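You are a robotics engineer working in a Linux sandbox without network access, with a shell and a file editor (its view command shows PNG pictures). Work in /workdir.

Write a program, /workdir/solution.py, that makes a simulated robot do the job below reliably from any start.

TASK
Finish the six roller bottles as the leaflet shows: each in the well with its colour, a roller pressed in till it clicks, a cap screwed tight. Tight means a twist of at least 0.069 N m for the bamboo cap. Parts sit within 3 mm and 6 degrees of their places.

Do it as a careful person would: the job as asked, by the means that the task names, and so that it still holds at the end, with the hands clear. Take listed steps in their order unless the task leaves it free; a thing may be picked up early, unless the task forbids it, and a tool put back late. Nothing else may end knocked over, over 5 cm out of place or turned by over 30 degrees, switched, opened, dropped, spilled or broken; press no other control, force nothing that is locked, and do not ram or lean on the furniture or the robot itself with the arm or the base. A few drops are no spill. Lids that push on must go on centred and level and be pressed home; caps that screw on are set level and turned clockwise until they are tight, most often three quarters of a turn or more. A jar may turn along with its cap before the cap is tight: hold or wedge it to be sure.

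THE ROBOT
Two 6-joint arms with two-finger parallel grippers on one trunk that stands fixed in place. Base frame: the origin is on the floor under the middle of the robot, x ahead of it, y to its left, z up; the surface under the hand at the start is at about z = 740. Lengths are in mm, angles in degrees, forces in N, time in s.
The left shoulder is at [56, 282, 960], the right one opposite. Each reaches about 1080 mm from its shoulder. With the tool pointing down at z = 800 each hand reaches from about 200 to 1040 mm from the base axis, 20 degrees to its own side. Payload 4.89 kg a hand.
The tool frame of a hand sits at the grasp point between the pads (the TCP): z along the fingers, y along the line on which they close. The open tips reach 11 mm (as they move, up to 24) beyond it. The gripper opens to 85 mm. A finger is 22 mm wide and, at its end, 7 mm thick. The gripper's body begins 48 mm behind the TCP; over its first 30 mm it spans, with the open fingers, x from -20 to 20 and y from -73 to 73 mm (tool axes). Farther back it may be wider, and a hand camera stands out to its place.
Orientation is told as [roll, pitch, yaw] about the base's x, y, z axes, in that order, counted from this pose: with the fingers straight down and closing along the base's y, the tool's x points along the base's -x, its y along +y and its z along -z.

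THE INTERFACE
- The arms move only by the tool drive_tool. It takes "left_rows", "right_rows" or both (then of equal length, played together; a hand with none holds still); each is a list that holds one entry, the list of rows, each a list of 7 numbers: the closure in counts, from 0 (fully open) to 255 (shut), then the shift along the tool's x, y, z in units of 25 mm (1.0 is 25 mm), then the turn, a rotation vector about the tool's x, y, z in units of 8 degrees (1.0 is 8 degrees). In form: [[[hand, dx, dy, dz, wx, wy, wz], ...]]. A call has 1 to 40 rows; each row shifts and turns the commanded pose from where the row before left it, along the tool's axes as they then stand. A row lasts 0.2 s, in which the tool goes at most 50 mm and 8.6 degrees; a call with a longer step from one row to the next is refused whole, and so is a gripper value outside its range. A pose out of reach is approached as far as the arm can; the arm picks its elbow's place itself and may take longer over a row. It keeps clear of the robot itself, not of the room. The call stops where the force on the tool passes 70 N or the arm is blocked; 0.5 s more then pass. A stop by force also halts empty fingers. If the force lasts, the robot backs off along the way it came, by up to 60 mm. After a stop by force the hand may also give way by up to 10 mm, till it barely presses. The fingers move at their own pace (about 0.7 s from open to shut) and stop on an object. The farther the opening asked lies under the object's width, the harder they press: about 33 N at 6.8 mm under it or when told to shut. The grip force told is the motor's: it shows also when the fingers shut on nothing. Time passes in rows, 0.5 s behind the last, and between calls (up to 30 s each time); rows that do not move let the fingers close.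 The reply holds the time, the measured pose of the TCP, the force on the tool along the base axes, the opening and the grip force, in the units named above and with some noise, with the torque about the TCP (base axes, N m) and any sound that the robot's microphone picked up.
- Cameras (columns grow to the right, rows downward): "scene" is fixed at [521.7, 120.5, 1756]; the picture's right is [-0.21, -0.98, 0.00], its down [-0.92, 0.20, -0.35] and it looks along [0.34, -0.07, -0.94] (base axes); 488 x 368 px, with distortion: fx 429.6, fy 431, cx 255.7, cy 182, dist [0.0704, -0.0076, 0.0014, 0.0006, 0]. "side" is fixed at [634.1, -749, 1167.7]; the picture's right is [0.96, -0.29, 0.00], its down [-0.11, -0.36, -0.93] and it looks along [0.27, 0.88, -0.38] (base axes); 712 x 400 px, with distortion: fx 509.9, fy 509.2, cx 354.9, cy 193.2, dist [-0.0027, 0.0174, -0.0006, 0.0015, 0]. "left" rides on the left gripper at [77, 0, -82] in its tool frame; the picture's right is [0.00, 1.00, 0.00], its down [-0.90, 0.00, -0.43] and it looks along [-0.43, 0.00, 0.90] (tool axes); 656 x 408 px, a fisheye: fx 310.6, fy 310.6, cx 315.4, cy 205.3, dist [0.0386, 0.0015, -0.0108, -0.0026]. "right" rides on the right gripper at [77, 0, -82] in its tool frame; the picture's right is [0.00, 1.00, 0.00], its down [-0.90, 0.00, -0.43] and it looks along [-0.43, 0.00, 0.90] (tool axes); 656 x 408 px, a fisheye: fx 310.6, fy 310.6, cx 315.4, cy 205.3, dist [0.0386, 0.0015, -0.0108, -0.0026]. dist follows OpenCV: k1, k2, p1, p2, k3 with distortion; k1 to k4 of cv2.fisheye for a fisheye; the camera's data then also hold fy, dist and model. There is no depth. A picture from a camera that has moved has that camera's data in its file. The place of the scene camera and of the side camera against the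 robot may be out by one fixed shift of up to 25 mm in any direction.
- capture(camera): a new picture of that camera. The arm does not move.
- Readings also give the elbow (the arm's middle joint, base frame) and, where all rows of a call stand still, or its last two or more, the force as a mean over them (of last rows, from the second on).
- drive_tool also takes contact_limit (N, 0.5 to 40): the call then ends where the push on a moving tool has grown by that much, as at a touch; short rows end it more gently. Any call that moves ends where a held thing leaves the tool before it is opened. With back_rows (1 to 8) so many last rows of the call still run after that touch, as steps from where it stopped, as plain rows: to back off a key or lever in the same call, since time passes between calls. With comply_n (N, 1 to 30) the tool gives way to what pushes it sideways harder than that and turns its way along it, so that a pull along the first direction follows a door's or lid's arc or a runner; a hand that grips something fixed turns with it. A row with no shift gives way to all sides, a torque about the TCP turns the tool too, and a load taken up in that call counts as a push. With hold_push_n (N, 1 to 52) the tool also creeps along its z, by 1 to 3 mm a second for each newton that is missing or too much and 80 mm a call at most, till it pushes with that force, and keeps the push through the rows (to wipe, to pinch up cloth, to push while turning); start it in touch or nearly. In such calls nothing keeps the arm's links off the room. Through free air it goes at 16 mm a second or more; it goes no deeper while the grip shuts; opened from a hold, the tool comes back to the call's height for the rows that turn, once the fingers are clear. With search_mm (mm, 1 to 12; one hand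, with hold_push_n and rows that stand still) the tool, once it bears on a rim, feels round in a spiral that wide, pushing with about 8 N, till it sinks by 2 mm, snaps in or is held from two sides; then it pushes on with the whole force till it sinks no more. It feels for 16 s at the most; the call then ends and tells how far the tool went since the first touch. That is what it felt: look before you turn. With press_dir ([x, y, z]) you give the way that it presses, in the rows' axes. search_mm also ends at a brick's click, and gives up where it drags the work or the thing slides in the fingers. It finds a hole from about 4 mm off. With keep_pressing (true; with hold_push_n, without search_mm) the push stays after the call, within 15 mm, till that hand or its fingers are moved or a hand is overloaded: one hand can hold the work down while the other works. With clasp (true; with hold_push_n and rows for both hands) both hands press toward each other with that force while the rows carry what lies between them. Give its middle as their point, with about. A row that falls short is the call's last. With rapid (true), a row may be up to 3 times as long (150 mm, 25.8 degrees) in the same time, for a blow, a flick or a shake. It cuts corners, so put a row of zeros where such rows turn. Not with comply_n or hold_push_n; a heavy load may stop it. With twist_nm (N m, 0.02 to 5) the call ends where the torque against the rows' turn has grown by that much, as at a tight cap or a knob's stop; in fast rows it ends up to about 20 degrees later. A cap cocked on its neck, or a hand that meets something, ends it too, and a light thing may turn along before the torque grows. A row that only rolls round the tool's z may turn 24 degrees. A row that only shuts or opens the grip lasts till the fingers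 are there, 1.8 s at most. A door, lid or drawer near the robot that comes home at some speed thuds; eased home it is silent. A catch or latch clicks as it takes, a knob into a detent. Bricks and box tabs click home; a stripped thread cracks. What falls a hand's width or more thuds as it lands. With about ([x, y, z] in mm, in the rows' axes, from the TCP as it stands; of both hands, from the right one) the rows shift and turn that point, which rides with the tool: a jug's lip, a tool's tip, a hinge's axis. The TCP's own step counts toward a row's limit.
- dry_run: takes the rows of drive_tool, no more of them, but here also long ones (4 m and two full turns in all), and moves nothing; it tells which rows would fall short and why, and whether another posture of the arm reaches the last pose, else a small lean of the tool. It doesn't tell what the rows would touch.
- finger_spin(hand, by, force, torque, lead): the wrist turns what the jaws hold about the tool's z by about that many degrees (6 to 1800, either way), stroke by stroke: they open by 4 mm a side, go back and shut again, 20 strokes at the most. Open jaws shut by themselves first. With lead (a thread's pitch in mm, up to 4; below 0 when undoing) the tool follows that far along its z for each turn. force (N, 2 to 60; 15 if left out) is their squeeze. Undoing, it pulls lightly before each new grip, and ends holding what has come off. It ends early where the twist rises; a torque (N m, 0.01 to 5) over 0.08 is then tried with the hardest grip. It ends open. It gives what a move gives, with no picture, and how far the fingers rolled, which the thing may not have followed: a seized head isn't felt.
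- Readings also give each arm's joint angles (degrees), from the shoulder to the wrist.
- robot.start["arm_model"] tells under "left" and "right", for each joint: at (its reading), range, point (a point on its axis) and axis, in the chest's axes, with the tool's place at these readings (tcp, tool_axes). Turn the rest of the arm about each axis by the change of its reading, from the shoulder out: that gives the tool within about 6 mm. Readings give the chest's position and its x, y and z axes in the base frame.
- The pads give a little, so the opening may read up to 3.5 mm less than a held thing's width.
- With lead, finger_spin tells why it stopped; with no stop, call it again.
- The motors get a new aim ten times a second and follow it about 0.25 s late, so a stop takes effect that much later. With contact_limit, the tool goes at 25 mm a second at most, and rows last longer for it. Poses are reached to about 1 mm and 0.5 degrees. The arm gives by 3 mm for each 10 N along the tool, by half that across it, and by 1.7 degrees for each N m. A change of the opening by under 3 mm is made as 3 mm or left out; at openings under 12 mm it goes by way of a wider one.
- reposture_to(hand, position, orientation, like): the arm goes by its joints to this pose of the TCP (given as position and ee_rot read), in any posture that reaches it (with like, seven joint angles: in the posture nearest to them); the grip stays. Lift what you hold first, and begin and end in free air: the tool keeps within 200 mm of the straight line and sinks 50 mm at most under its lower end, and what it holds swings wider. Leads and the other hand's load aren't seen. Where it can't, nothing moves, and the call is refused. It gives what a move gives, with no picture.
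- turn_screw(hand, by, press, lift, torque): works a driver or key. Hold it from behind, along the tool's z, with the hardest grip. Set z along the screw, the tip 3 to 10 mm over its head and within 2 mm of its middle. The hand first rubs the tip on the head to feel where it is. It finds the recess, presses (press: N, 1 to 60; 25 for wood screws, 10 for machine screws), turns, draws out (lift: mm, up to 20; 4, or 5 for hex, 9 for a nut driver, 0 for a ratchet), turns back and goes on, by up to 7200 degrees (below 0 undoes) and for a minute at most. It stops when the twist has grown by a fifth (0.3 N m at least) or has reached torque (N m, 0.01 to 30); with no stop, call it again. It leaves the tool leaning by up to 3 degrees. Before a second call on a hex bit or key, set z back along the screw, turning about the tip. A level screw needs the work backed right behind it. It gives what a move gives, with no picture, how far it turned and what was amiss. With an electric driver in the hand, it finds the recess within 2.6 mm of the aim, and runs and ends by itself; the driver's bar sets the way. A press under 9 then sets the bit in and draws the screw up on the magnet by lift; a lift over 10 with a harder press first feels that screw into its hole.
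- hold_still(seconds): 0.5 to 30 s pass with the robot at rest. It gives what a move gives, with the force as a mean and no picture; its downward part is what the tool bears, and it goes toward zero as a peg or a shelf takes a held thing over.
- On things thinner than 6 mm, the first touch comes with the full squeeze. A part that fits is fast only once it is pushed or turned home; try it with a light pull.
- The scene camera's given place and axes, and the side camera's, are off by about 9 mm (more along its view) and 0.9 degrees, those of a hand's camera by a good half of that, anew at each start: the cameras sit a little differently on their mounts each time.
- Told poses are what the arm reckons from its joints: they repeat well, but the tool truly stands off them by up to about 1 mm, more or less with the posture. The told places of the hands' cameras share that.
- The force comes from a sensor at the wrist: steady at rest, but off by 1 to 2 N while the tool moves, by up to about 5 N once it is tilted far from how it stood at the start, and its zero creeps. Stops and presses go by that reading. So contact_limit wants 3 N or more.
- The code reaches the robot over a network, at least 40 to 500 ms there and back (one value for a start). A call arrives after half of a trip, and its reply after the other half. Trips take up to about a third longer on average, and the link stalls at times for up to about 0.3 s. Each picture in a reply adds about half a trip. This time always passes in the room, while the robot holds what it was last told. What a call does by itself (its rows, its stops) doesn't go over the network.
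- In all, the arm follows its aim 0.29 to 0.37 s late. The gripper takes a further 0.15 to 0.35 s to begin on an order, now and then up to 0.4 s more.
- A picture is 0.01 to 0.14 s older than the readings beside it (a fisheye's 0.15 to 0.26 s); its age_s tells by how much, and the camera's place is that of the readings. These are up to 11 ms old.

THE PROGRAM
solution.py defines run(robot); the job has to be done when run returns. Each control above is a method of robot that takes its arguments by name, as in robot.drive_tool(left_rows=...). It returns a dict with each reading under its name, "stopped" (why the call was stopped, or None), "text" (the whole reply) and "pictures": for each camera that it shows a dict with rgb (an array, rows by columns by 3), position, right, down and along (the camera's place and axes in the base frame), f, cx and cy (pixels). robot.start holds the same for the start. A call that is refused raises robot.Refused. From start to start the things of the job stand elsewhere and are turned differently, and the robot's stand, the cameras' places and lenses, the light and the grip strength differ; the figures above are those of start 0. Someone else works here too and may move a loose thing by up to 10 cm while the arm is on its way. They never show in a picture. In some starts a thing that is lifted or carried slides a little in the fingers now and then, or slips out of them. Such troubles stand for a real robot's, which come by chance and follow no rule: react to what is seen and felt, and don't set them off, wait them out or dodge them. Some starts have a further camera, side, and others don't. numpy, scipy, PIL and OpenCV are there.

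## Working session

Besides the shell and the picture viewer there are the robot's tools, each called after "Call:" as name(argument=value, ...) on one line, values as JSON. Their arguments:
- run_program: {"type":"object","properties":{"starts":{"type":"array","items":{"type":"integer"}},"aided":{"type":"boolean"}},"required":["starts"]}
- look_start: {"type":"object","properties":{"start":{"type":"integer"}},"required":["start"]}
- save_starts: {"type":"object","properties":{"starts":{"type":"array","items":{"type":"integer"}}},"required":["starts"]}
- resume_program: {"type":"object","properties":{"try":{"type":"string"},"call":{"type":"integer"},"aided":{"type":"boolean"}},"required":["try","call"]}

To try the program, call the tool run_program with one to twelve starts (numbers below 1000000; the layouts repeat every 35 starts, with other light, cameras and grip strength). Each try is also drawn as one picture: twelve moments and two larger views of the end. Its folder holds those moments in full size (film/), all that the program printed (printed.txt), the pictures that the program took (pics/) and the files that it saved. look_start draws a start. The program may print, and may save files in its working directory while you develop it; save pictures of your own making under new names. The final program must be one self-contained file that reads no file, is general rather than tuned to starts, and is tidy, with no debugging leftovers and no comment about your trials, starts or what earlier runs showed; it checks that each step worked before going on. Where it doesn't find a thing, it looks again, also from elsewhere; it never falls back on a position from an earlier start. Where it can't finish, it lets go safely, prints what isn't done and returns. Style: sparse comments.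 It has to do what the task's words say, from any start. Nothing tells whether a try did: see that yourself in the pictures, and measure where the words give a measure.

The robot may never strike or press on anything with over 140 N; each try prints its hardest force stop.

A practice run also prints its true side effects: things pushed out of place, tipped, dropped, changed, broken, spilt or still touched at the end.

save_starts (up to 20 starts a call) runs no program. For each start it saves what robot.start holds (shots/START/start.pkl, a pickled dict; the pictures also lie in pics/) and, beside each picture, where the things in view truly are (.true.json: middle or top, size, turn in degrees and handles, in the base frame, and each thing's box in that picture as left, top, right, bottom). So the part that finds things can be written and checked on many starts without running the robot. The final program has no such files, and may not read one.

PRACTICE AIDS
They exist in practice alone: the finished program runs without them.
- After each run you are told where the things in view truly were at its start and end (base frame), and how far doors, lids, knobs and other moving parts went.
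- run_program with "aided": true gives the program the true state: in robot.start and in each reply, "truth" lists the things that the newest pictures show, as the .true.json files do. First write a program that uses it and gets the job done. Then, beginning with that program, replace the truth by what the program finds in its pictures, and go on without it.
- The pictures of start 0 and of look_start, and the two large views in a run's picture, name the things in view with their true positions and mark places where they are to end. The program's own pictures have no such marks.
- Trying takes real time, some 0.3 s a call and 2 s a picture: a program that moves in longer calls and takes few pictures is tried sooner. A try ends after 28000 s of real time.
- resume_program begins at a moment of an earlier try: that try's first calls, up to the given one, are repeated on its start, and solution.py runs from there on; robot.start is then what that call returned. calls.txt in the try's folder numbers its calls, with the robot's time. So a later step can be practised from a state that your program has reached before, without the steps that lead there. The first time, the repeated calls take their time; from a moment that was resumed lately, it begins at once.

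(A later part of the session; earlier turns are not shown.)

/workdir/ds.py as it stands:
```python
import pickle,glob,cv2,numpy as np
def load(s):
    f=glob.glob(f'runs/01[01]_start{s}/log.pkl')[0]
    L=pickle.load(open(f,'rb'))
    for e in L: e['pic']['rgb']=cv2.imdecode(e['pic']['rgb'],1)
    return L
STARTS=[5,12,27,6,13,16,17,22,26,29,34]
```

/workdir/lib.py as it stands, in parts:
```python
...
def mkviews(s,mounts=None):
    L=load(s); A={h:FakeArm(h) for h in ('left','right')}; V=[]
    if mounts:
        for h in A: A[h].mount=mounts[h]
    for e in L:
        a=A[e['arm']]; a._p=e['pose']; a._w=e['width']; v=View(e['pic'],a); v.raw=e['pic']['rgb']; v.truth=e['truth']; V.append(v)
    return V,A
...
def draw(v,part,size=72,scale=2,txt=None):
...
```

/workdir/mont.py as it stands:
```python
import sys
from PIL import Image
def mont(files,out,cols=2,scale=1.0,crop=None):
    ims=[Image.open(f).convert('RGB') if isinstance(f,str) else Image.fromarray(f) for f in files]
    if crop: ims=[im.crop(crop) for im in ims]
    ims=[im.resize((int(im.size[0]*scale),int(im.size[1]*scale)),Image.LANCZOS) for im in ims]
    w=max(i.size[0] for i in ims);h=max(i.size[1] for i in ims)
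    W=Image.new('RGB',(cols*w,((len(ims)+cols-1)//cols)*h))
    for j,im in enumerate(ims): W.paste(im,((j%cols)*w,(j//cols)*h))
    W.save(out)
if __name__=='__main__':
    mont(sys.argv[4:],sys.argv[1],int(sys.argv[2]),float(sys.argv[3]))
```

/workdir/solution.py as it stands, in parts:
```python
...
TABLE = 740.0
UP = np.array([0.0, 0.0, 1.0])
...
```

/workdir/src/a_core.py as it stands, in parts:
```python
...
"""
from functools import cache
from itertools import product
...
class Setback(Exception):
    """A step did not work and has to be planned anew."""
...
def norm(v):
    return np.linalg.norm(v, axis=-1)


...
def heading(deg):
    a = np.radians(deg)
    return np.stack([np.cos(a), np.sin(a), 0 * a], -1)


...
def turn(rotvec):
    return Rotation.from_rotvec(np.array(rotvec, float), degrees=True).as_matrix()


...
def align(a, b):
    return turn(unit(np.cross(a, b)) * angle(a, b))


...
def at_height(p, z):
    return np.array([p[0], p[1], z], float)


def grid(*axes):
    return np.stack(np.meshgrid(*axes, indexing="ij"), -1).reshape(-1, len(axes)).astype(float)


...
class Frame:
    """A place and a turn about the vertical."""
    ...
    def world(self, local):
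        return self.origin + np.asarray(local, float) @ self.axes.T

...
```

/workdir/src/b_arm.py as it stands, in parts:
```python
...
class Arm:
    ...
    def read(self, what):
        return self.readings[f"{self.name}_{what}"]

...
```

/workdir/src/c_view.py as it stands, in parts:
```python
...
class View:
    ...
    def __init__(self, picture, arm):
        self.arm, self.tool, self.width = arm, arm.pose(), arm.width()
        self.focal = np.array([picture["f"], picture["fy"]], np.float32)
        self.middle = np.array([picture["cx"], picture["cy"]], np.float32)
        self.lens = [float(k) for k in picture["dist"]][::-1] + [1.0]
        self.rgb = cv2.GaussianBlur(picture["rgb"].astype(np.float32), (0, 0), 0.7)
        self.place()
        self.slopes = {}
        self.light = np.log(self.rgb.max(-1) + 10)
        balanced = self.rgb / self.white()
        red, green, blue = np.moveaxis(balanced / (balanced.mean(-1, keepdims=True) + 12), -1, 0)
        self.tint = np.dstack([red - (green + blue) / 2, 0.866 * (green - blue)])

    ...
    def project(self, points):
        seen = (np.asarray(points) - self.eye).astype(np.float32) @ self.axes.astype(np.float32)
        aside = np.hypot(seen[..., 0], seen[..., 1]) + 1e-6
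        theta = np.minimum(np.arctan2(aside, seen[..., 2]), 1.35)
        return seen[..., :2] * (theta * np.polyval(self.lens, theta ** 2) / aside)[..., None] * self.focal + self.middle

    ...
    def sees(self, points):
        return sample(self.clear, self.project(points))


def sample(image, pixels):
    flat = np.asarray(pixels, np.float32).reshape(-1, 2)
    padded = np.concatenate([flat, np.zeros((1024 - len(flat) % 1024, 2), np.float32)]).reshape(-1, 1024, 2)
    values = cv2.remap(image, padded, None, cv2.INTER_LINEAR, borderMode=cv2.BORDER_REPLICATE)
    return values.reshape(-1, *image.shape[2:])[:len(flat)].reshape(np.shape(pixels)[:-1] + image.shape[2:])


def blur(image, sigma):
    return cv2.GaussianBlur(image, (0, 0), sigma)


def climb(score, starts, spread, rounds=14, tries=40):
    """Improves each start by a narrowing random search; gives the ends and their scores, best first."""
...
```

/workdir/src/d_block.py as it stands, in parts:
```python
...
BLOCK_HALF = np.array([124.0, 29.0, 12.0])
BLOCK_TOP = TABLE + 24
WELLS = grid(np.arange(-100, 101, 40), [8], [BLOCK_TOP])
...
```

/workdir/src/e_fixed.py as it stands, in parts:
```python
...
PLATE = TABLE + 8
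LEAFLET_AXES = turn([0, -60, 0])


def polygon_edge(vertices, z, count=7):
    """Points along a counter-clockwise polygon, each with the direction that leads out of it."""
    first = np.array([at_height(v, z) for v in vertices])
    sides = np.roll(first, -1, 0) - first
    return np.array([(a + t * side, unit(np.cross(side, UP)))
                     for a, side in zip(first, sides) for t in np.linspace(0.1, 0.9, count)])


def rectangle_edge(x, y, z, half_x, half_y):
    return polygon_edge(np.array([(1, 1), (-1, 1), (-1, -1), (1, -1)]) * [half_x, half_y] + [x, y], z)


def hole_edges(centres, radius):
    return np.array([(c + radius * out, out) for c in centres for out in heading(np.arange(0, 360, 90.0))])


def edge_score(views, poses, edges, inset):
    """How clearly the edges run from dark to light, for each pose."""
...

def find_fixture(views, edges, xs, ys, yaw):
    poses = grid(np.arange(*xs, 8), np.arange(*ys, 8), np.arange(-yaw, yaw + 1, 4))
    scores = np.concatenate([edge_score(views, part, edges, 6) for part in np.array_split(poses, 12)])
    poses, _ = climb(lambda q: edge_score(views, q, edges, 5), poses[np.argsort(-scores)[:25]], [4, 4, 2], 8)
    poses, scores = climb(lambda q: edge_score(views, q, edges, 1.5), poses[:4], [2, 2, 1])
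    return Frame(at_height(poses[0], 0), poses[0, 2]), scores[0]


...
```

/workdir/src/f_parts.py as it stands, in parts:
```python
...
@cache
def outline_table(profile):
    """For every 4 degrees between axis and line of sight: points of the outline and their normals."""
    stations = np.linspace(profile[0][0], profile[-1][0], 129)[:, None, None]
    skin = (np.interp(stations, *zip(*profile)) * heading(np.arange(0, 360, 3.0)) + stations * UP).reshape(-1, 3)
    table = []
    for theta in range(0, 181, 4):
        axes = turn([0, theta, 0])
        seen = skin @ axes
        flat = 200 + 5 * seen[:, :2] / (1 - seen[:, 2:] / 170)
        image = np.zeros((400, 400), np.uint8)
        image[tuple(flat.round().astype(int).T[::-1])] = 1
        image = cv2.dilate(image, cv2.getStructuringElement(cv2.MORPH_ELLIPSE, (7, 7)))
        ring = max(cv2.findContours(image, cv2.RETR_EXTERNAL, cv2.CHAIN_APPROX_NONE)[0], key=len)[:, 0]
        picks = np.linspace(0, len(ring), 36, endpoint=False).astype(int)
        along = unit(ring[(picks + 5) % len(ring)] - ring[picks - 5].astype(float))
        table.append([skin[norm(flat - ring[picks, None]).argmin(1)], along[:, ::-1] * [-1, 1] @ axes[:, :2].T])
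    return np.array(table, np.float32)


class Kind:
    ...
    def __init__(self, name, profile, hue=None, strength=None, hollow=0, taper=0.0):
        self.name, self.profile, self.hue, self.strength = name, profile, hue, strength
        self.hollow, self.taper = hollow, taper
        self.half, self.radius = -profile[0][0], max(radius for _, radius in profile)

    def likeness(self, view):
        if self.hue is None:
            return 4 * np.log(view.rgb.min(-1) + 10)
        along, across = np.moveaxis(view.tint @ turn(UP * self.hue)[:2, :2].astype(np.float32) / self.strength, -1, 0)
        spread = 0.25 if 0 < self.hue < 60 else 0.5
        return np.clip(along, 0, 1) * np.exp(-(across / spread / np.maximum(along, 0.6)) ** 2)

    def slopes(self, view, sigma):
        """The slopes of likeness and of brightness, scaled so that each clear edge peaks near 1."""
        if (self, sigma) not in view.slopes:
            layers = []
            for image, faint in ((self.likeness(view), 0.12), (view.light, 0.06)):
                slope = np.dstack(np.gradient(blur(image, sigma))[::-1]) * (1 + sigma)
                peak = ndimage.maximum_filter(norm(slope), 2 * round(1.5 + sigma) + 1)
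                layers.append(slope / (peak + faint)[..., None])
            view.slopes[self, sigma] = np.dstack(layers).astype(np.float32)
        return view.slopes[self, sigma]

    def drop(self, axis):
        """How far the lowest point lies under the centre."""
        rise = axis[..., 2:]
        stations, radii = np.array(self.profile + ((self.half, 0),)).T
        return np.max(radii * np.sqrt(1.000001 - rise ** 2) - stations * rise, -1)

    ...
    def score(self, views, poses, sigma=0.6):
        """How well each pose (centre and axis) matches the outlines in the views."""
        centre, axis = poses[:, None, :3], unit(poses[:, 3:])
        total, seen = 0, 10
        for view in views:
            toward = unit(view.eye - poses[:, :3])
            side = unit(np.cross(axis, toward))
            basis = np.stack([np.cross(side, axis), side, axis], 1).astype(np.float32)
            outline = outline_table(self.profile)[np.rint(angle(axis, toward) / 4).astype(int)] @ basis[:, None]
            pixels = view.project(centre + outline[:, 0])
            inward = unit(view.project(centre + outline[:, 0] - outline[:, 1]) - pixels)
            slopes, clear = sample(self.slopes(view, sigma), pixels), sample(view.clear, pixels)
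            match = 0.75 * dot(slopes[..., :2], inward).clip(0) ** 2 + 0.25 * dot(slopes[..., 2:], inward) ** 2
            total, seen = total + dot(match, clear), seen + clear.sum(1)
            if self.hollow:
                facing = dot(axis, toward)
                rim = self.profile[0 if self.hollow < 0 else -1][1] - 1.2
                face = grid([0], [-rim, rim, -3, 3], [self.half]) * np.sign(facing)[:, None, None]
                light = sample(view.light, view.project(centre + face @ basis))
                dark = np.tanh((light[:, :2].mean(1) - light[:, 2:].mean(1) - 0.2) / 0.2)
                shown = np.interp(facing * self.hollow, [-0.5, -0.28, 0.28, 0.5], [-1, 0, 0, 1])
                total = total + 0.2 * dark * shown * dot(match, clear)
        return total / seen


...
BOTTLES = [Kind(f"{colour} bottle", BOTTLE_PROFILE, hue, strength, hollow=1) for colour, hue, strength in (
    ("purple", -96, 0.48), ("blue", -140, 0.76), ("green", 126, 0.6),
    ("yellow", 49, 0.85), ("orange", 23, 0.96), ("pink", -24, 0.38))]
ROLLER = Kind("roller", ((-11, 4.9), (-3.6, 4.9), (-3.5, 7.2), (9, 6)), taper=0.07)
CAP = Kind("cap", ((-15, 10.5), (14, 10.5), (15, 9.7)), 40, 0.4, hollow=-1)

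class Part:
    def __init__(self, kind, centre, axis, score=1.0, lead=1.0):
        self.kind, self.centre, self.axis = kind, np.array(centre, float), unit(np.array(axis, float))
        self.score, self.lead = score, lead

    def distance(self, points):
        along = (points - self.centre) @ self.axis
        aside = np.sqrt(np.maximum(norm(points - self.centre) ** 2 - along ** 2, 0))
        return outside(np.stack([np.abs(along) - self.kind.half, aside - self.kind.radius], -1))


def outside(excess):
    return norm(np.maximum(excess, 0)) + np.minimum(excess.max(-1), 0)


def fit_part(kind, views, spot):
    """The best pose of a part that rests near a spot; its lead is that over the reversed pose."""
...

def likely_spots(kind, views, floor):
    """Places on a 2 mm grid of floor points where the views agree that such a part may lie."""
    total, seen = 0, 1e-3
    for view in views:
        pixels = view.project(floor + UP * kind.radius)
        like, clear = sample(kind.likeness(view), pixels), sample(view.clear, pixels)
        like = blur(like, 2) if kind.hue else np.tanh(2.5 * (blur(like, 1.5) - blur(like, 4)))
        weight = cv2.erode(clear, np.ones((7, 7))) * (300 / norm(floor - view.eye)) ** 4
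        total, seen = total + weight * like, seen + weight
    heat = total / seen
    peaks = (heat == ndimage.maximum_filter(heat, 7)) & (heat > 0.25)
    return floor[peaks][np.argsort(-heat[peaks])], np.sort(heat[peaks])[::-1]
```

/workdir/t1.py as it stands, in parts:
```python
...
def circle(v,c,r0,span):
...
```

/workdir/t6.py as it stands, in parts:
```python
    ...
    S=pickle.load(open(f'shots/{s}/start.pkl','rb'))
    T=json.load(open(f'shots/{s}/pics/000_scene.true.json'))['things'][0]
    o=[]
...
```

View /workdir/v/a.png

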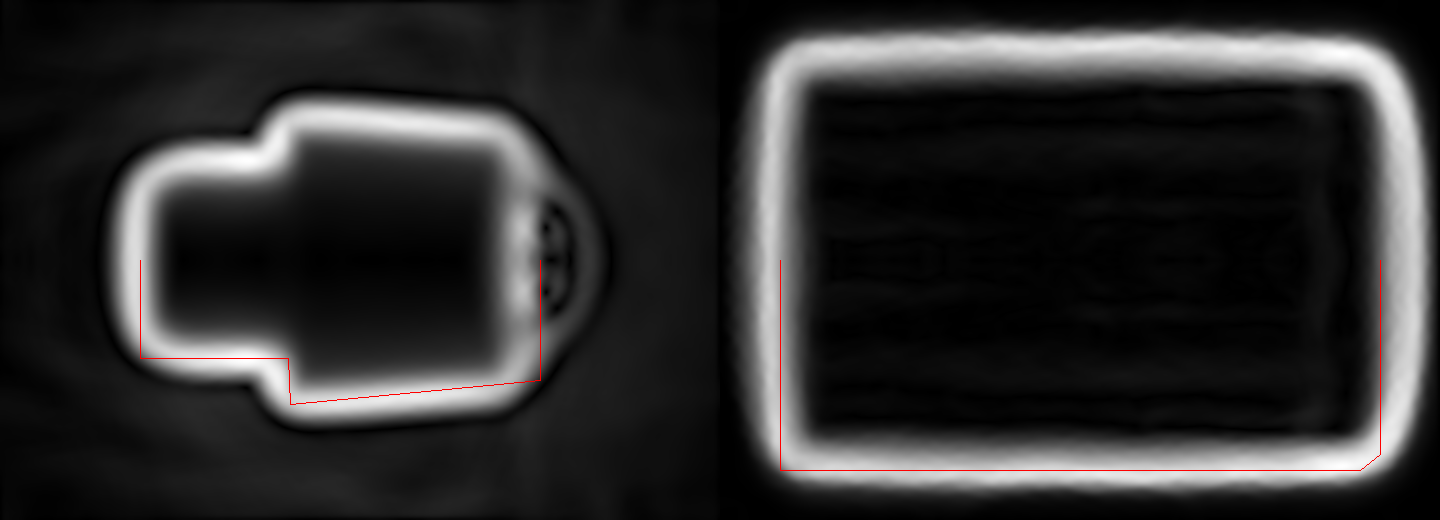

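```bash
cd /workdir && python - <<'E'
s=open('src/f_parts.py').read()
s=s.replace('((-11, 4.9), (-3.6, 4.9), (-3.5, 7.2), (9, 6)), taper=0.07','((-11, 4.3), (-10.3, 4.9), (-3.9, 4.9), (-3.8, 7.25), (7.6, 6.45), (8.6, 5.3)), taper=0.07')
s=s.replace("total, seen = 0, 10\n","total, seen = 0, 4\n")
s=s.replace('''@cache
def outline_table(profile):
    """For every 4 degrees between axis and line of sight: points of the outline and their normals."""
    stations = np.linspace(profile[0][0], profile[-1][0], 129)[:, None, None]
    skin = (np.interp(stations, *zip(*profile)) * heading(np.arange(0, 360, 3.0)) + stations * UP).reshape(-1, 3)
    table = []
''','''@cache
def skin_of(profile, rings=129, spokes=120):
    stations = np.linspace(profile[0][0], profile[-1][0], rings)[:, None, None]
    return (np.interp(stations, *zip(*profile)) * heading(np.arange(spokes) * 360 / spokes) + stations * UP).reshape(-1, 3)


@cache
def outline_table(profile):
    """For every 4 degrees between axis and line of sight: points of the outline and their normals."""
    skin, table = skin_of(profile), []
''')
s=s.replace('''    def distance(self, points):
        along = (points - self.centre) @ self.axis
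        aside = np.sqrt(np.maximum(norm(points - self.centre) ** 2 - along ** 2, 0))
        return outside(np.stack([np.abs(along) - self.kind.half, aside - self.kind.radius], -1))


def outside(excess):
    return norm(np.maximum(excess, 0)) + np.minimum(excess.max(-1), 0)
''','''    def covers(self, point, margin):
        along = (point - self.centre) @ self.axis
        aside = norm(point - self.centre - along * self.axis)
        return abs(along) < self.kind.half + margin and aside < self.kind.radius + margin

    def skin(self, *fineness):
        return self.centre + skin_of(self.kind.profile, *fineness) @ align(UP, self.axis + 1e-6).T

    def match(self, views, sigma=0.6):
        return self.kind.score(views, np.hstack([self.centre, self.axis])[None], sigma)[0]
''')
s=s.replace("    return floor[peaks][np.argsort(-heat[peaks])], np.sort(heat[peaks])[::-1]","    return floor[peaks][np.argsort(-heat[peaks])]")
open('src/f_parts.py','w').write(s)

s=open('src/e_fixed.py').read()
a=s.index('def find_fixture')
s=s[:a]+'''def slab(x, y, z, half_x, half_y, step=0.6):
    return grid(*[c + np.linspace(-half, half, round(2 * half / step) + 1) for c, half in ((x, half_x), (y, half_y))], [z])


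class Fixture:
    """A tray or the leaflet: the edges by which it is known and the surface to keep clear of."""

    def __init__(self, name, edges, surface, ys):
        self.name, self.edges, self.surface, self.ys = name, edges, surface, ys

    def find(self, views, near=None):
        if near:
            poses = [[*near.origin[:2], near.yaw]] * 8
        else:
            poses = grid(np.arange(650, 1130, 8), np.arange(*self.ys, 8), np.arange(-32, 33, 4))
            scores = np.concatenate([edge_score(views, some, self.edges, 6) for some in np.array_split(poses, 20)])
            poses = poses[np.argsort(-scores)[:25]]
        poses, _ = climb(lambda q: edge_score(views, q, self.edges, 5), poses, [5, 5, 2], 8)
        poses, scores = climb(lambda q: edge_score(views, q, self.edges, 2), poses[:4], [2, 2, 1])
        if scores[0] < 0.15:
            raise Setback(f"the {self.name} was not found")
        return Frame(at_height(poses[0], 0), poses[0, 2])


def tray(name, ys, bar_xs, bar_top, bar_half, hole, peg_xs=()):
    plate, bars = (0, 0, PLATE, 125.5, 120.5), [(x, 0, bar_top, *bar_half) for x in bar_xs]
    edges = [rectangle_edge(*plate), hole_edges(grid(bar_xs, [-65, 0, 65], [bar_top]), hole)]
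    edges += [rectangle_edge(*bar) * [[1], [-1]] for bar in bars]
    square = slab(0, 0, 0, 7, 7)
    pegs = [peg + square[norm(square) < 6.5] for peg in grid(peg_xs, [-65, 0, 65], [PLATE + 6])]
    return Fixture(name, np.concatenate(edges), np.concatenate([slab(*box) for box in [plate] + bars] + pegs), ys)


def leaflet():
    prints = np.concatenate([rectangle_edge(51, -134, 0, 14, 61),
                             polygon_edge([(60, 56), (38, 60), (24, -56), (47, -60)], 0),
                             polygon_edge([(48, 183), (28, 186), (17, 84), (37, 82)], 0)])
    lean = turn([0, -60, 0]).T
    return Fixture("leaflet", prints @ lean + [UP * TABLE, UP * 0], slab(165, 0, 1, 165, 211) @ lean + UP * TABLE, (-200, 420))


LEFT_TRAY = tray("left tray", (180, 620), (-45, 45), PLATE + 12, (18, 82), 10.5)
RIGHT_TRAY = tray("right tray", (-420, 40), (-95, -40), PLATE + 9, (12, 77), 5, peg_xs=(30, 90))
LEAFLET = leaflet()
'''
s=s.replace("LEAFLET_AXES = turn([0, -60, 0])\n","").replace("np.arange(0, 360, 90.0)","np.arange(0, 360, 60.0)").replace("count=7","count=5")
open('src/e_fixed.py','w').write(s)
E
cat > src/g_scene.py <<'E'


# ---------------------------------------------------------------- what is known of the table

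MAP_CORNER, MAP_SHAPE = np.array([330, -750]), np.array([950, 1650])
MARGINS = (1, 3, 8, 20)


def cells(points):
    index = np.clip(np.rint(points[..., :2] - MAP_CORNER).astype(int), 0, MAP_SHAPE - 1)
    return index[..., 0], index[..., 1]


def pile(heights, points):
    np.maximum.at(heights, cells(points), points[:, 2].astype(np.float32))


class Scene:
    """The heights of the fixed things, the block with what is seated in it, and the loose parts."""

    def __init__(self):
        self.ground = np.full(MAP_SHAPE, TABLE, np.float32)
        self.fixtures, self.block, self.parts = {}, None, []
        self.seated = [[] for _ in WELLS]

    def set_fixtures(self, frames):
        self.fixtures.update(frames)
        left, right = self.fixtures[LEFT_TRAY].origin, self.fixtures[RIGHT_TRAY].origin
        (_, first), (back, _), (_, last) = cells(right - 280), cells(right + 340), cells(left + 340)
        # Far from the trays the table is not searched and counts as taken.
        self.ground[:] = TABLE + 110
        self.ground[:back, first:last] = TABLE
        for fixture, frame in self.fixtures.items():
            pile(self.ground, frame.world(fixture.surface))

    def seat(self, well, kind):
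        return Part(kind, at_height(self.block.world(WELLS[well]), SEAT_HEIGHTS.get(kind, TABLE + 38)), UP)

    def mounted(self):
        return [self.seat(well, kind) for well, kinds in enumerate(self.seated) for kind in kinds]

    def floor(self, with_block=True):
        heights = self.ground.copy()
        if self.block and with_block:
            pile(heights, self.block.world(slab(0, 0, BLOCK_TOP, *BLOCK_HALF)))
        return heights

    def relief(self, *without):
        """The heights of everything, widened by each of the margins."""
        heights = self.floor(self.block not in without)
        for part in self.parts + self.mounted():
            if part not in without:
                pile(heights, part.skin())
        layers = [heights]
        for step in np.diff((0,) + MARGINS):
            shape = cv2.MORPH_ELLIPSE if step < 8 else cv2.MORPH_RECT
            layers.append(cv2.dilate(layers[-1], cv2.getStructuringElement(shape, (2 * int(step) + 1,) * 2)))
        return cv2.merge(layers[1:])

    def refresh(self, views, centre, reach):
        """Brings the list of loose parts around a place up to date with the views."""
        heights = self.floor()

        def showing(point):
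            good = [v for v in views if v.sees(point) > 0.5 and in_sight(heights, point, v.eye)]
            return sorted(good, key=lambda v: norm(v.eye - point))[:3]

        def gone(part):
            near = np.all(np.abs(part.centre - centre)[:2] < reach) and showing(part.centre)
            return near and part.match(near, 1.5) < 0.1

        self.parts = [part for part in self.parts if not gone(part)]
        xs, ys = (np.arange(c - r, c + r, 2.0) for c, r in zip(centre, np.broadcast_to(reach, 2)))
        floor = grid(xs, ys, [0]).reshape(len(xs), len(ys), 3)
        floor[..., 2] = ndimage.grey_opening(heights[cells(floor)], 9)
        for kind in [*BOTTLES, CAP, ROLLER]:
            for spot in likely_spots(kind, views, floor)[:4 if kind in BOTTLES else 20]:
                middle, known = spot + UP * kind.radius, self.parts + self.mounted()
                if showing(middle) and not any(other.covers(middle, 2) for other in known):
                    part = fit_part(kind, showing(middle), spot)
                    if part.score > kind.least and not any(other.covers(part.centre, 3) for other in known):
                        self.parts.append(part)


def in_sight(heights, point, eyes):
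    line = point + np.linspace(0.08, 1, 24)[:, None] * (eyes[..., None, :] - point)
    return np.all(line[..., 2] > heights[cells(line)], -1)
E
sed -i 's/^BLOCK_HALF = .*/BLOCK_HALF = (124, 29)/' src/d_block.py
python - <<'E'
s=open('/workdir/src/f_parts.py').read()
s=s.replace("        self.hollow, self.taper = hollow, taper\n","        self.hollow, self.taper, self.least = hollow, taper, 0.05\n")
s=s.replace("\n\nclass Part:","SEAT_HEIGHTS = {ROLLER: TABLE + 74, CAP: TABLE + 75}\n\n\nclass Part:",1)
s=s.replace("& (heat > 0.25)","& (heat > 0.25) & (floor[..., 2] <= BLOCK_TOP)")
open('/workdir/src/f_parts.py','w').write(s)
E
cat > t14.py <<'E'
from lib import *
import json
cal=pickle.load(open('cal.pkl','rb'))
ims=[]
for s in STARTS:
    V,A=mkviews(s,cal[s]); t=time.time()
    sc=Scene(); sc.block=Frame(*cal[s]['block'])
    lv=[V[i] for i in (0,5,6,7,8)]; rv=V[17:21]
    F=[Frame(*f) for f in cal[s]['fix']]
    sc.set_fixtures({LEFT_TRAY:LEFT_TRAY.find(lv,F[0]),RIGHT_TRAY:RIGHT_TRAY.find(rv,F[1]),LEAFLET:LEAFLET.find(lv,F[2])})
    sc.refresh(lv,np.array([820,400,740]),(330,330)); sc.refresh(rv,np.array([820,-230,740]),(330,330))
    t1=time.time(); sc.relief(); t2=time.time()
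    T=json.load(open(f'shots/{s}/pics/000_scene.true.json'))['things'][1:]
    o=[]
    for p in sc.parts:
        d=min(norm(p.centre-x['centre']) if p.kind.name.split()[0] in x['name'] and ('bottle' in x['name'])==(p.kind in BOTTLES) else 99 for x in T)
        o.append('%s%02d%s'%(p.kind.name[:2],p.score*100,'' if d<2.5 else '(%d)'%d if d<15 else '?'))
    print(s,sc.fixtures[RIGHT_TRAY].origin[:2].round(1),' '.join(o),'MISSED',[(x['name'],x['centre']) for x in T if min(norm(p.centre-x['centre']) for p in sc.parts)>6],'%.1f %.2f'%(t1-t,t2-t1))
    if s in (5,29):
      for v in (V[7],V[19]):
        im=cv2.resize(v.raw,None,fx=2,fy=2); G=sc.ground; e=np.argwhere((G-cv2.erode(G,np.ones((3,3)))>3)&(G<800))[::3]
        for u in v.project(np.c_[e+MAP_CORNER,G[tuple(e.T)]]): cv2.circle(im,tuple((u*2+.5).round().astype(int).tolist()),1,(255,0,0),-1)
        ims.append(im[:700,250:1050])
mont(ims,'v/a.png',2,.9)
E
python t14.py
```

```text
5 [ 865.  -269.6] pu31(5) bl27 bl14? bl23? gr23 gr13? ye35 ye18? or38 pi43 ca11? ro28? ro25? ro28? ro22? ro18? ro16? ro20? ro10? ro20? ro17? ro19? ro20? ro15? ro18? ro15? ro20? ro17? ro13? pu11? bl10? gr07? ye09? ye12? ye14? or11? or10? pi10? ca40? ca35 ca35 ro56 ro25? ro48? ro20? ro35(4) ro19? ro49 ro29(4) ro13? ro38 ro10? ro14? MISSED [('bamboo cap', [885.0, -369.0, 758.0]), ('bamboo cap', [894.0, -316.0, 758.0])] 17.1 0.09
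12 [815.  -71.1] pu25 pu07? bl30 bl09? gr20 gr07? ye27 ye11? or09? or34 or06? pi30 pi18? pi09? ca38 ca09? ro25? ro19? ro19? ro21? ro19? ro18? ro19? ro20? ro28? ro20? ro20? ye10? ye13? ye13? ca41(5) ca34 ro53 ro36 ro40 ro25(4) ro13? ro23? ro10? ro19(9) ro15? ro16? ro18? ro16? ro08? ro16? ro09? MISSED [('bamboo cap', [737.0, -226.0, 750.0]), ('steel roller', [767.0, 65.0, 747.0])] 13.7 0.05
27 [ 815.6 -170.7] pu18? pu08? pu26 pu11? bl28 bl10? bl13? gr25 gr07? ye27 ye07? or29 or09? or06? pi27 pi19? pi07? ro24? ro20? ro08? ro18? ro21? ro16? ro20? ro15? ye12? ye11? ye14? ye11? or13? ca30 ca47? ro53 ro50 ro51 ro18? ro19? ro47 ro11? ro21? ro37 ro14? ro17? ro12? MISSED [('bamboo cap', [802.0, -231.0, 758.0]), ('bamboo cap', [856.0, -81.0, 758.0]), ('bamboo cap', [752.0, -145.0, 763.0])] 14.0 0.06
6 [ 814.8 -269.2] pu28 pu27? bl22 bl19? bl17? gr20 ye31 ye16? or25 pi28 ca06? ro19? ro20? ro19? ro19? ro17? ro16? ro16? ro19? ro13? ro12? ro14? ro08? ro14? ro14? ro13? ro14? ro14? ro12? pu08? bl09? gr06? ye09? ye15? ye11? ye14? or09? ca42 ca35 ca42 ro43? ro22? ro19? ro23? ro15? ro18? ro34 ro36 ro15? ro15? ro10? ro11? ro24 ro14? MISSED [('steel roller', [618.0, -227.0, 747.0]), ('bamboo cap', [853.0, -412.0, 750.0]), ('steel roller', [656.0, -356.0, 747.0])] 16.9 0.06
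13 [ 864.8 -269. ] pu32 bl24 bl05? gr29 ye33 or35 or10? pi35 pi15? ca12? ca09? ro19? ro17? ro19? ro16? ro14? ro19? ro18? ro13? ro19? ro14? ro14? ro12? pu08? bl09? bl07? gr10? ye12? ye16? or08? ca36 ca45 ca41? ca42 ca08? ca10? ro45 ro48 ro18? ro22? ro18? ro37 ro19? ro15? ro32? ro25? ro18? ro29 MISSED [('steel roller', [757.0, -426.0, 747.0]), ('bamboo cap', [889.0, -251.0, 758.0])] 14.7 0.05
16 [ 815.5 -169.9] pu33 pu08? bl32 bl08? bl19? gr26 gr07? ye42 ye15? or28 or06? pi14? pi14? ro22? ro26? ro20? ro25? ro15? ro22? ro19? ro19? ro17? ro18? ro17? ro16? ro16? ro20? ye09? ye18? ye08? ye13? or13? or14? pi15? ca38 ro49 ro49? ro51 ro45 ro18? ro17? ro21? ro14? ro13? ro28(4) ro14? ro14? ro18? ro19? MISSED [('pink roller bottle', [920.0, 484.0, 780.0]), ('steel roller', [648.0, -85.0, 747.0]), ('bamboo cap', [841.0, -384.0, 750.0]), ('bamboo cap', [1018.0, -119.0, 750.0]), ('bamboo cap', [932.0, 25.0, 750.0])] 15.5 0.05
17 [ 815.3 -219.8] pu24 pu09? pu14? bl26 bl08? gr18 ye26 ye16? ye11? or18? pi30 pi16? ro20? ro19? ro20? ro21? ro16? ro17? ro17? ro17? ro17? ro13? ro13? ro16? ro19? gr05? ye11? ye11? ye14? ye10? or12? or11? or07? pi07? ca30 ca35 ca32 ca22? ro40 ro13? ro39 ro18? ro19? ro21? ro34? ro40 ro13? ro21? ro09? ro13? ro12? MISSED [('orange roller bottle', [904.0, 276.0, 780.0]), ('bamboo cap', [860.0, -105.0, 758.0]), ('steel roller', [637.0, -285.0, 747.0]), ('steel roller', [943.0, -127.0, 755.0])] 17.9 0.05
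22 [ 815.  -169.6] pu38 pu07? bl31 bl09? bl06? gr30 gr06? ye37 ye11? or34 or15? or14? pi09? pi30 pi17? pi15? ca12? ro25? ro21? ro26? ro18? ro15? ro17? ro16? ro17? ro16? ro18? ro18? ro18? ro15? bl05? bl05? bl06? ye18? ye13? ye13? ye14? or14? or07? ca43? ca05? ca05? ro55 ro48 ro49? ro18? ro11? ro22? ro20? ro14? ro27 MISSED [('steel roller', [739.0, -228.0, 755.0]), ('bamboo cap', [798.0, -91.0, 758.0]), ('steel roller', [679.0, -289.0, 751.0]), ('bamboo cap', [925.0, -37.0, 754.0]), ('bamboo cap', [915.0, -275.0, 758.0])] 17.6 0.05
26 [ 814.9 -170.4] pu23 bl30 gr21 ye19? or26 pi34 ca18? ca09? ro19? ro15? ro19? ro13? ro14? ro13? ro14? ro13? ro10? ro12? ro13? ro12? pu10? bl08? bl11? gr06? gr06? ye08? ye10? ye13? ye12? or08? or06? or07? pi11? ca36? ca31 ca31 ro38 ro18? ro16? ro17? ro16? ro19? ro13? ro19? ro31(4) ro15? ro16? ro16? MISSED [('yellow roller bottle', [883.0, 341.0, 780.0]), ('steel roller', [651.0, -292.0, 747.0]), ('steel roller', [614.0, -62.0, 747.0]), ('bamboo cap', [955.0, -179.0, 755.0]), ('bamboo cap', [906.0, -280.0, 758.0]), ('steel roller', [728.0, -305.0, 747.0])] 19.1 0.05
29 [ 815.1 -169.9] pu24 pu08? pu25? bl30 gr26 ye24 or26 or09? pi37 ca10? ro20? ro23? ro20? ro22? ro17? ro17? ro14? ro14? ro16? ro22? ro15? ro16? bl09? gr06? ye09? ye09? ye13? ye13? or07? or10? or08? pi07? ca34 ca41(4) ca37 ca19? ro14? ro17? ro17? ro18? ro40 ro18? ro22? ro09? ro11? MISSED [('steel roller', [718.0, -323.0, 747.0]), ('steel roller', [663.0, -78.0, 747.0]), ('bamboo cap', [825.0, -204.0, 758.0]), ('steel roller', [619.0, -199.0, 747.0]), ('steel roller', [870.0, -199.0, 755.0])] 15.0 0.05
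34 [ 815.4 -170. ] pu20 pu14? bl19(2) bl12? bl14? gr21? ye29(2) ye08? ye17? or25(2) or07? or06? pi24 pi20? ro19? ro20? ro13? ro18? ro14? ro12? ro12? ro10? ro14? ro14? ro14? ro12? ro12? ro12? ro09? pu07? bl08? gr08? ye14? ye11? ye16? ye12? ca35 ca32 ca08? ca11? ro42 ro15? ro20? ro39? ro09? ro18? ro17? ro24? ro47 ro20? ro21? ro10? MISSED [('green roller bottle', [873.0, 562.0, 750.0]), ('steel roller', [653.0, -91.0, 747.0]), ('steel roller', [674.0, -67.0, 747.0]), ('bamboo cap', [918.0, -279.0, 758.0]), ('steel roller', [668.0, -292.0, 747.0]), ('bamboo cap', [750.0, -260.0, 758.0])] 15.4 0.06
```

View /workdir/v/a.png

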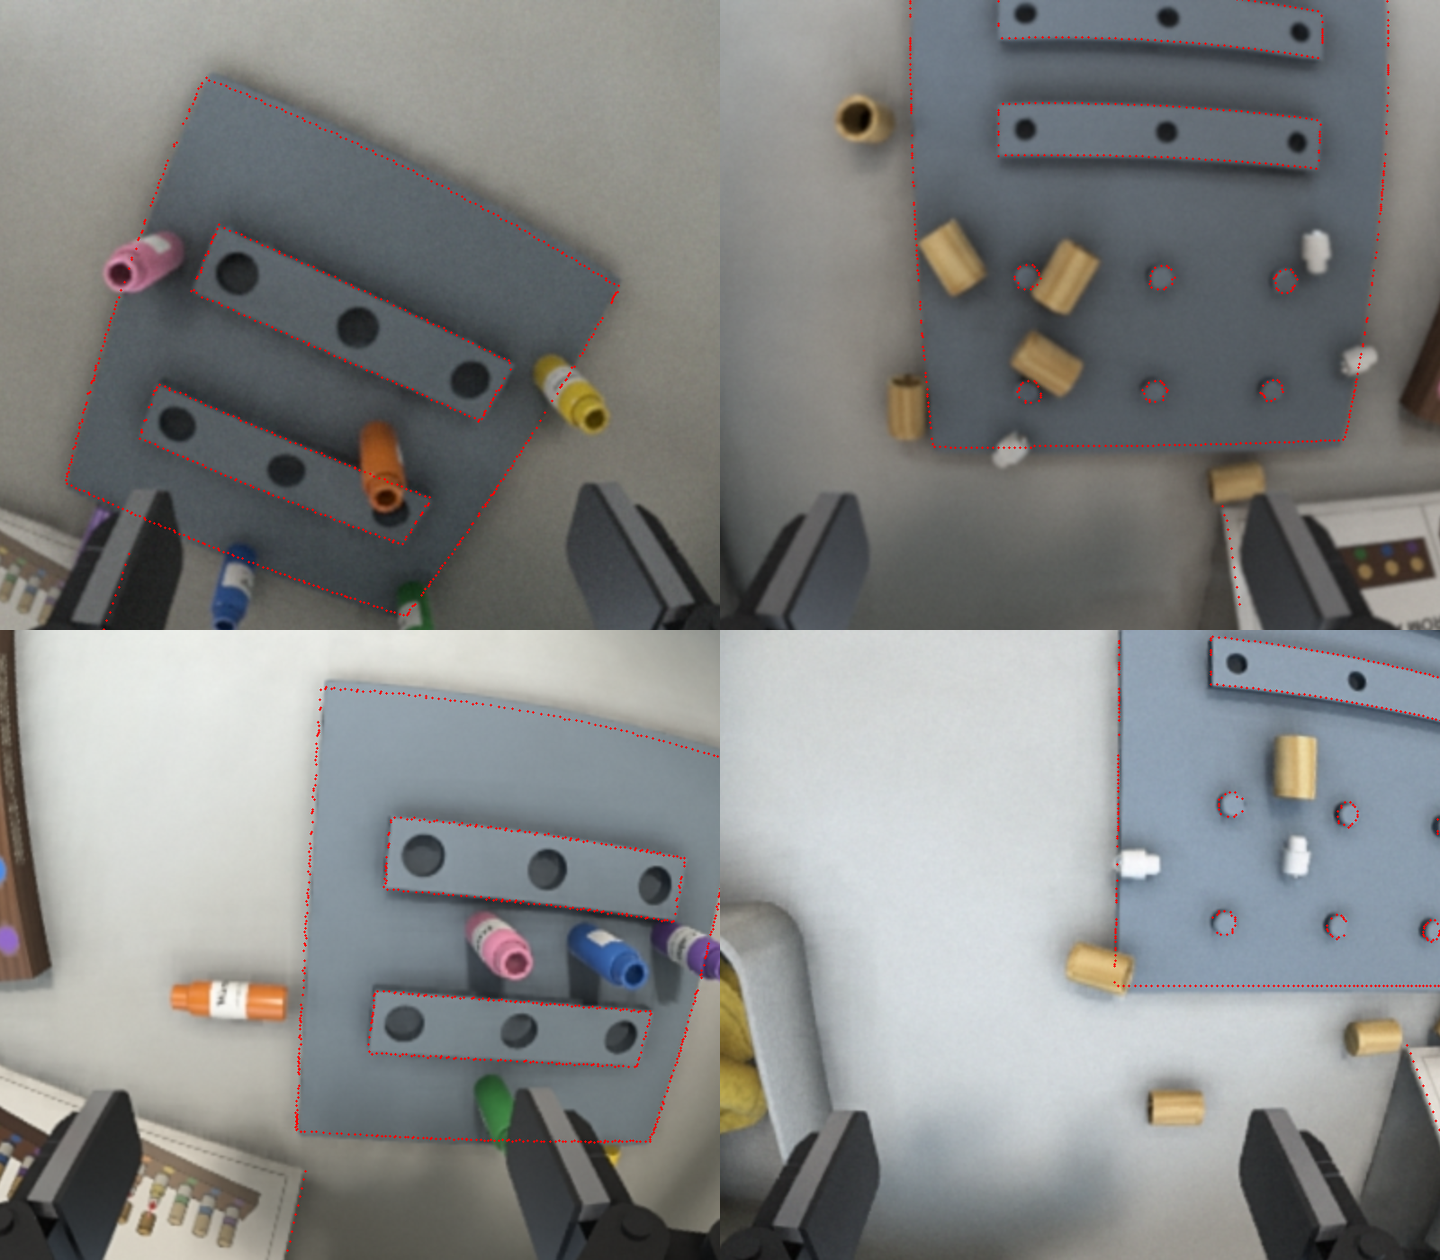

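```bash
cd /workdir && sed -i 's/125.5, 120.5/127.5, 120.5/' src/e_fixed.py && python - <<'E'
s=open('/workdir/src/f_parts.py').read()
s=s.replace("return np.clip(along, 0, 1) * np.exp(","return np.clip(1.5 * along - 0.4, 0, 1) * np.exp(")
a=s.index('def likely_spots')
s=s[:a]+'''def likely_spots(kind, views, floor):
    """Places on a 2 mm grid of floor points where the views agree that such a part may lie."""
    total, seen = 0, 1e-3
    for view in views:
        pixels = view.project(floor + UP * kind.radius)
        like = blur(sample(kind.likeness(view), pixels), 1.5)
        if kind is ROLLER:
            as_table = ndimage.median_filter(like + 2.4 * (floor[..., 2] > TABLE + 1), footprint=RING)
            peak = np.min([like - (np.roll(like, step, (0, 1)) + np.roll(like, -step, (0, 1))) / 2
                           for step in np.array([(6, 0), (0, 6), (4, 4), (4, -4)])], 0)
            white = (like > as_table - 1) & (norm(blur(sample(view.tint, pixels), 1)) < 0.13)
            like = np.tanh(2.5 * peak).clip(0) * white
        weight = cv2.erode(sample(view.clear, pixels), np.ones((7, 7))) * (300 / norm(floor - view.eye)) ** 3
        total, seen = total + weight * like, seen + weight
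    heat = total / seen
    peaks = (heat == ndimage.maximum_filter(heat, 7)) & (heat > 0.3) & (floor[..., 2] <= BLOCK_TOP)
    return floor[peaks][np.argsort(-heat[peaks])]
'''
s=s.replace("SEAT_HEIGHTS =","RING = (np.abs(norm(grid(range(-13, 14), range(-13, 14))) - 13) < 0.2).reshape(27, 27)\nSEAT_HEIGHTS =")
s=s.replace('''    def match(self, views, sigma=0.6):''','''    def fill(self, views):
        """The share of the part that shows its colour in the views."""
        if self.kind.hue is None:
            return 1.0
        core = self.centre + 0.8 * (self.skin(12, 8) - self.centre)
        like, clear = np.hstack([[sample(self.kind.likeness(v), v.project(core)), v.sees(core)] for v in views])
        return (like > 0.5) @ clear / (clear.sum() + 1)

    def match(self, views, sigma=0.6):''')
s=s.replace('''    def likeness(self, view):
        if''','''    @lru_cache(64)
    def likeness(self, view):
        if''')
s=s.replace('''    def slopes(self, view, sigma):''','''    @lru_cache(16)
    def slopes(self, view, sigma):''')
a=s.index("        if (self, sigma) not in view.slopes:"); b=s.index("    def drop(")
s=s[:a]+'''        layers = []
        for image, faint in ((self.likeness(view), 0.12), (view.light, 0.06)):
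            down, right = np.gradient(blur(image, sigma) * (1 + sigma))
            peak = cv2.dilate(np.hypot(down, right), np.ones((2 * round(1.5 + sigma) + 1,) * 2)) + faint
            layers += [right / peak, down / peak]
        return np.dstack(layers).astype(np.float32)

'''+s[b:]
s=s.replace("hollow, taper, 0.05","hollow, taper, 0.14").replace("lru_cache(64)","lru_cache(16)")
open('/workdir/src/f_parts.py','w').write(s)
s=open('/workdir/src/g_scene.py').read()
s=s.replace("if part.score > kind.least and not","if part.score > kind.least and part.fill(showing(middle)) > 0.4 and not")
s=s.replace("[:4 if kind in BOTTLES else 20]","[:20]")
open('/workdir/src/g_scene.py','w').write(s)
s=open('/workdir/src/c_view.py').read().replace("        self.slopes = {}\n",""); open('/workdir/src/c_view.py','w').write(s)
s=open('/workdir/src/a_core.py').read().replace("import cache","import cache, lru_cache"); open('/workdir/src/a_core.py','w').write(s)
s=open('/workdir/t14.py').read()
a=s.index("    if s in (5,29):")
s=s[:a]+'''    for p,t in zip(sc.parts,o):
        if t[-1] in '?)':
            v=min([v for v in lv+rv if v.sees(p.centre)>.5],key=lambda v:norm(v.eye-p.centre)); ims.append(draw(v,p,64,2,txt=f'{s} {t}'))
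mont(ims,'v/a.png',13)
'''
open('/workdir/t14.py','w').write(s)
E
python t14.py
```

```text
5 [ 865.  -269.6] pu30(5) bl22 gr22(3) ye29 or31 pi41 ro21? ro26? ro15? ro16? ro14? ro17? ro16? ca37 ca45 ca48? ca41? ca34 ca39 ca17? ro56 ro48? ro35(4) ro49 ro29(4) ro38 ro17? ro21? ro16? MISSED [] 15.5 0.05
12 [815.1 -71.1] pu18 bl33 gr17(4) ye26 or31(2) pi37 ca42 ca37(3) ca19? ro19? ro20? ro16? ro22? ca36? ca30 ca32? ca32 ro53 ro36 ro26(12) ro40 ro23? ro15(5) ro17? ro14? ro14? MISSED [('steel roller', [667.0, -94.0, 747.0])] 12.5 0.04
27 [ 815.5 -170.6] pu17? pu22(2) bl32 bl15? bl14? gr21 ye24 or27 or17? pi21 pi21? ca17? ro23? ro18? ro14? ro17? ro21? ca31 ca33 ca47? ca32? ca34 ca37 ro53 ro51 ro50 ro47 ro36 ro20? ro17? ro14? ro19? MISSED [] 13.9 0.04
6 [ 815.  -269.2] pu24 bl19(3) gr16 ye25(2) or15 pi23 ro17? ro16? ro15? ro14? ro17? ca28 ca38? ca37 ca32? ca30 ca38(5) ro36 ro43? ro34 ro26 ro24 ro15? ro17(4) ro18? ro15? ro16? ro16? ro15? MISSED [] 17.3 0.04
13 [ 865.3 -269.2] pu31 bl18 gr24 ye25 or32 or15? or21? pi29 pi15? pi18? ro22? ro19? ro18? ro18? ro14? ca45? ca44(4) ca37 ca35? ca40 ca31 ro45 ro48 ro37 ro20? ro32? ro29 ro16? ro23(8) ro18? ro15? ro14? MISSED [('steel roller', [757.0, -426.0, 747.0])] 13.4 0.04
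16 [ 815.5 -170.4] pu36(3) bl22 gr22(9) ye37 or30 pi30 pi22? pi17? ca15? ro18? ro26? ro22? ro41? ca46(3) ca33? ca29 ca38? ca37 ca44(3) ro49 ro48? ro51 ro45 ro25? ro28(4) ro18? ro18? ro26 ro15? ro14? ro14? MISSED [('green roller bottle', [858.0, 260.0, 772.0])] 14.0 0.04
17 [ 815.2 -219.5] pu21 bl21 ye17 or16? pi25(4) ro24? ro21? ro21? ro16? ro16? ro19? ro14? ro14? ro15? ro14? ca30? ca30(3) ca29 ca27 ca27 ca28? ca23? ro40 ro39 ro19? ro23 ro22 ro19? ro21? ro34? ro15? MISSED [('orange roller bottle', [904.0, 276.0, 780.0]), ('steel roller', [899.0, -176.0, 755.0])] 17.7 0.04
22 [ 815.3 -169.6] pu38 bl23 gr33(4) ye31 or33(2) or29? pi24 ca17? ro21? ro23? ro14? ro14? ro15? ca38? ca44 ca30 ca37? ca46 ca40(4) ro55 ro43 ro51 ro49? ro27 ro20? ro19? ro27 ro14? ro14? ro16? ro15? MISSED [] 15.3 0.04
26 [ 815.  -170.4] pu20? bl16(10) gr18 ye17 ye17? or22(7) pi28 ro18? ro15? ro15? ca27? ca29? ca35 ca29 ca25 ca22 ca19? ro38 ro19? ro31(4) ro20(4) ro18(4) ro16(12) ro20? ro15? ro19? ro14? ro15? ro17? ro15? MISSED [('purple roller bottle', [782.0, 521.0, 772.0]), ('blue roller bottle', [956.0, 290.0, 767.0]), ('orange roller bottle', [772.0, 266.0, 780.0]), ('steel roller', [614.0, -62.0, 747.0])] 17.5 0.04
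29 [ 815.2 -169.8] pu26? bl32 bl21? gr21(8) gr16? ye22 or21 pi31 pi20? ro18? ro20? ro22? ro17? ca30? ca35 ca35? ca41 ca29 ca25 ca19? ro40 ro40 ro14? ro16? ro15? ro23 ro17? ro18? ro19(4) ro21? ro16(12) ro18? ro17? MISSED [('purple roller bottle', [762.0, 469.0, 780.0]), ('green roller bottle', [887.0, 407.0, 780.0]), ('steel roller', [663.0, -78.0, 747.0])] 18.0 0.04
34 [ 815.4 -170. ] pu18 pu14? bl17(3) gr19? ye23(2) or22(5) pi23 ro23? ro18? ro16? ro17? ca32 ca32 ca40? ca31? ca30 ca30 ro42 ro38? ro21? ro31 ro20(4) ro18? ro32? ro21(8) ro15? ro19? ro47 ro20? MISSED [('green roller bottle', [873.0, 562.0, 750.0]), ('steel roller', [653.0, -91.0, 747.0])] 18.1 0.04
```

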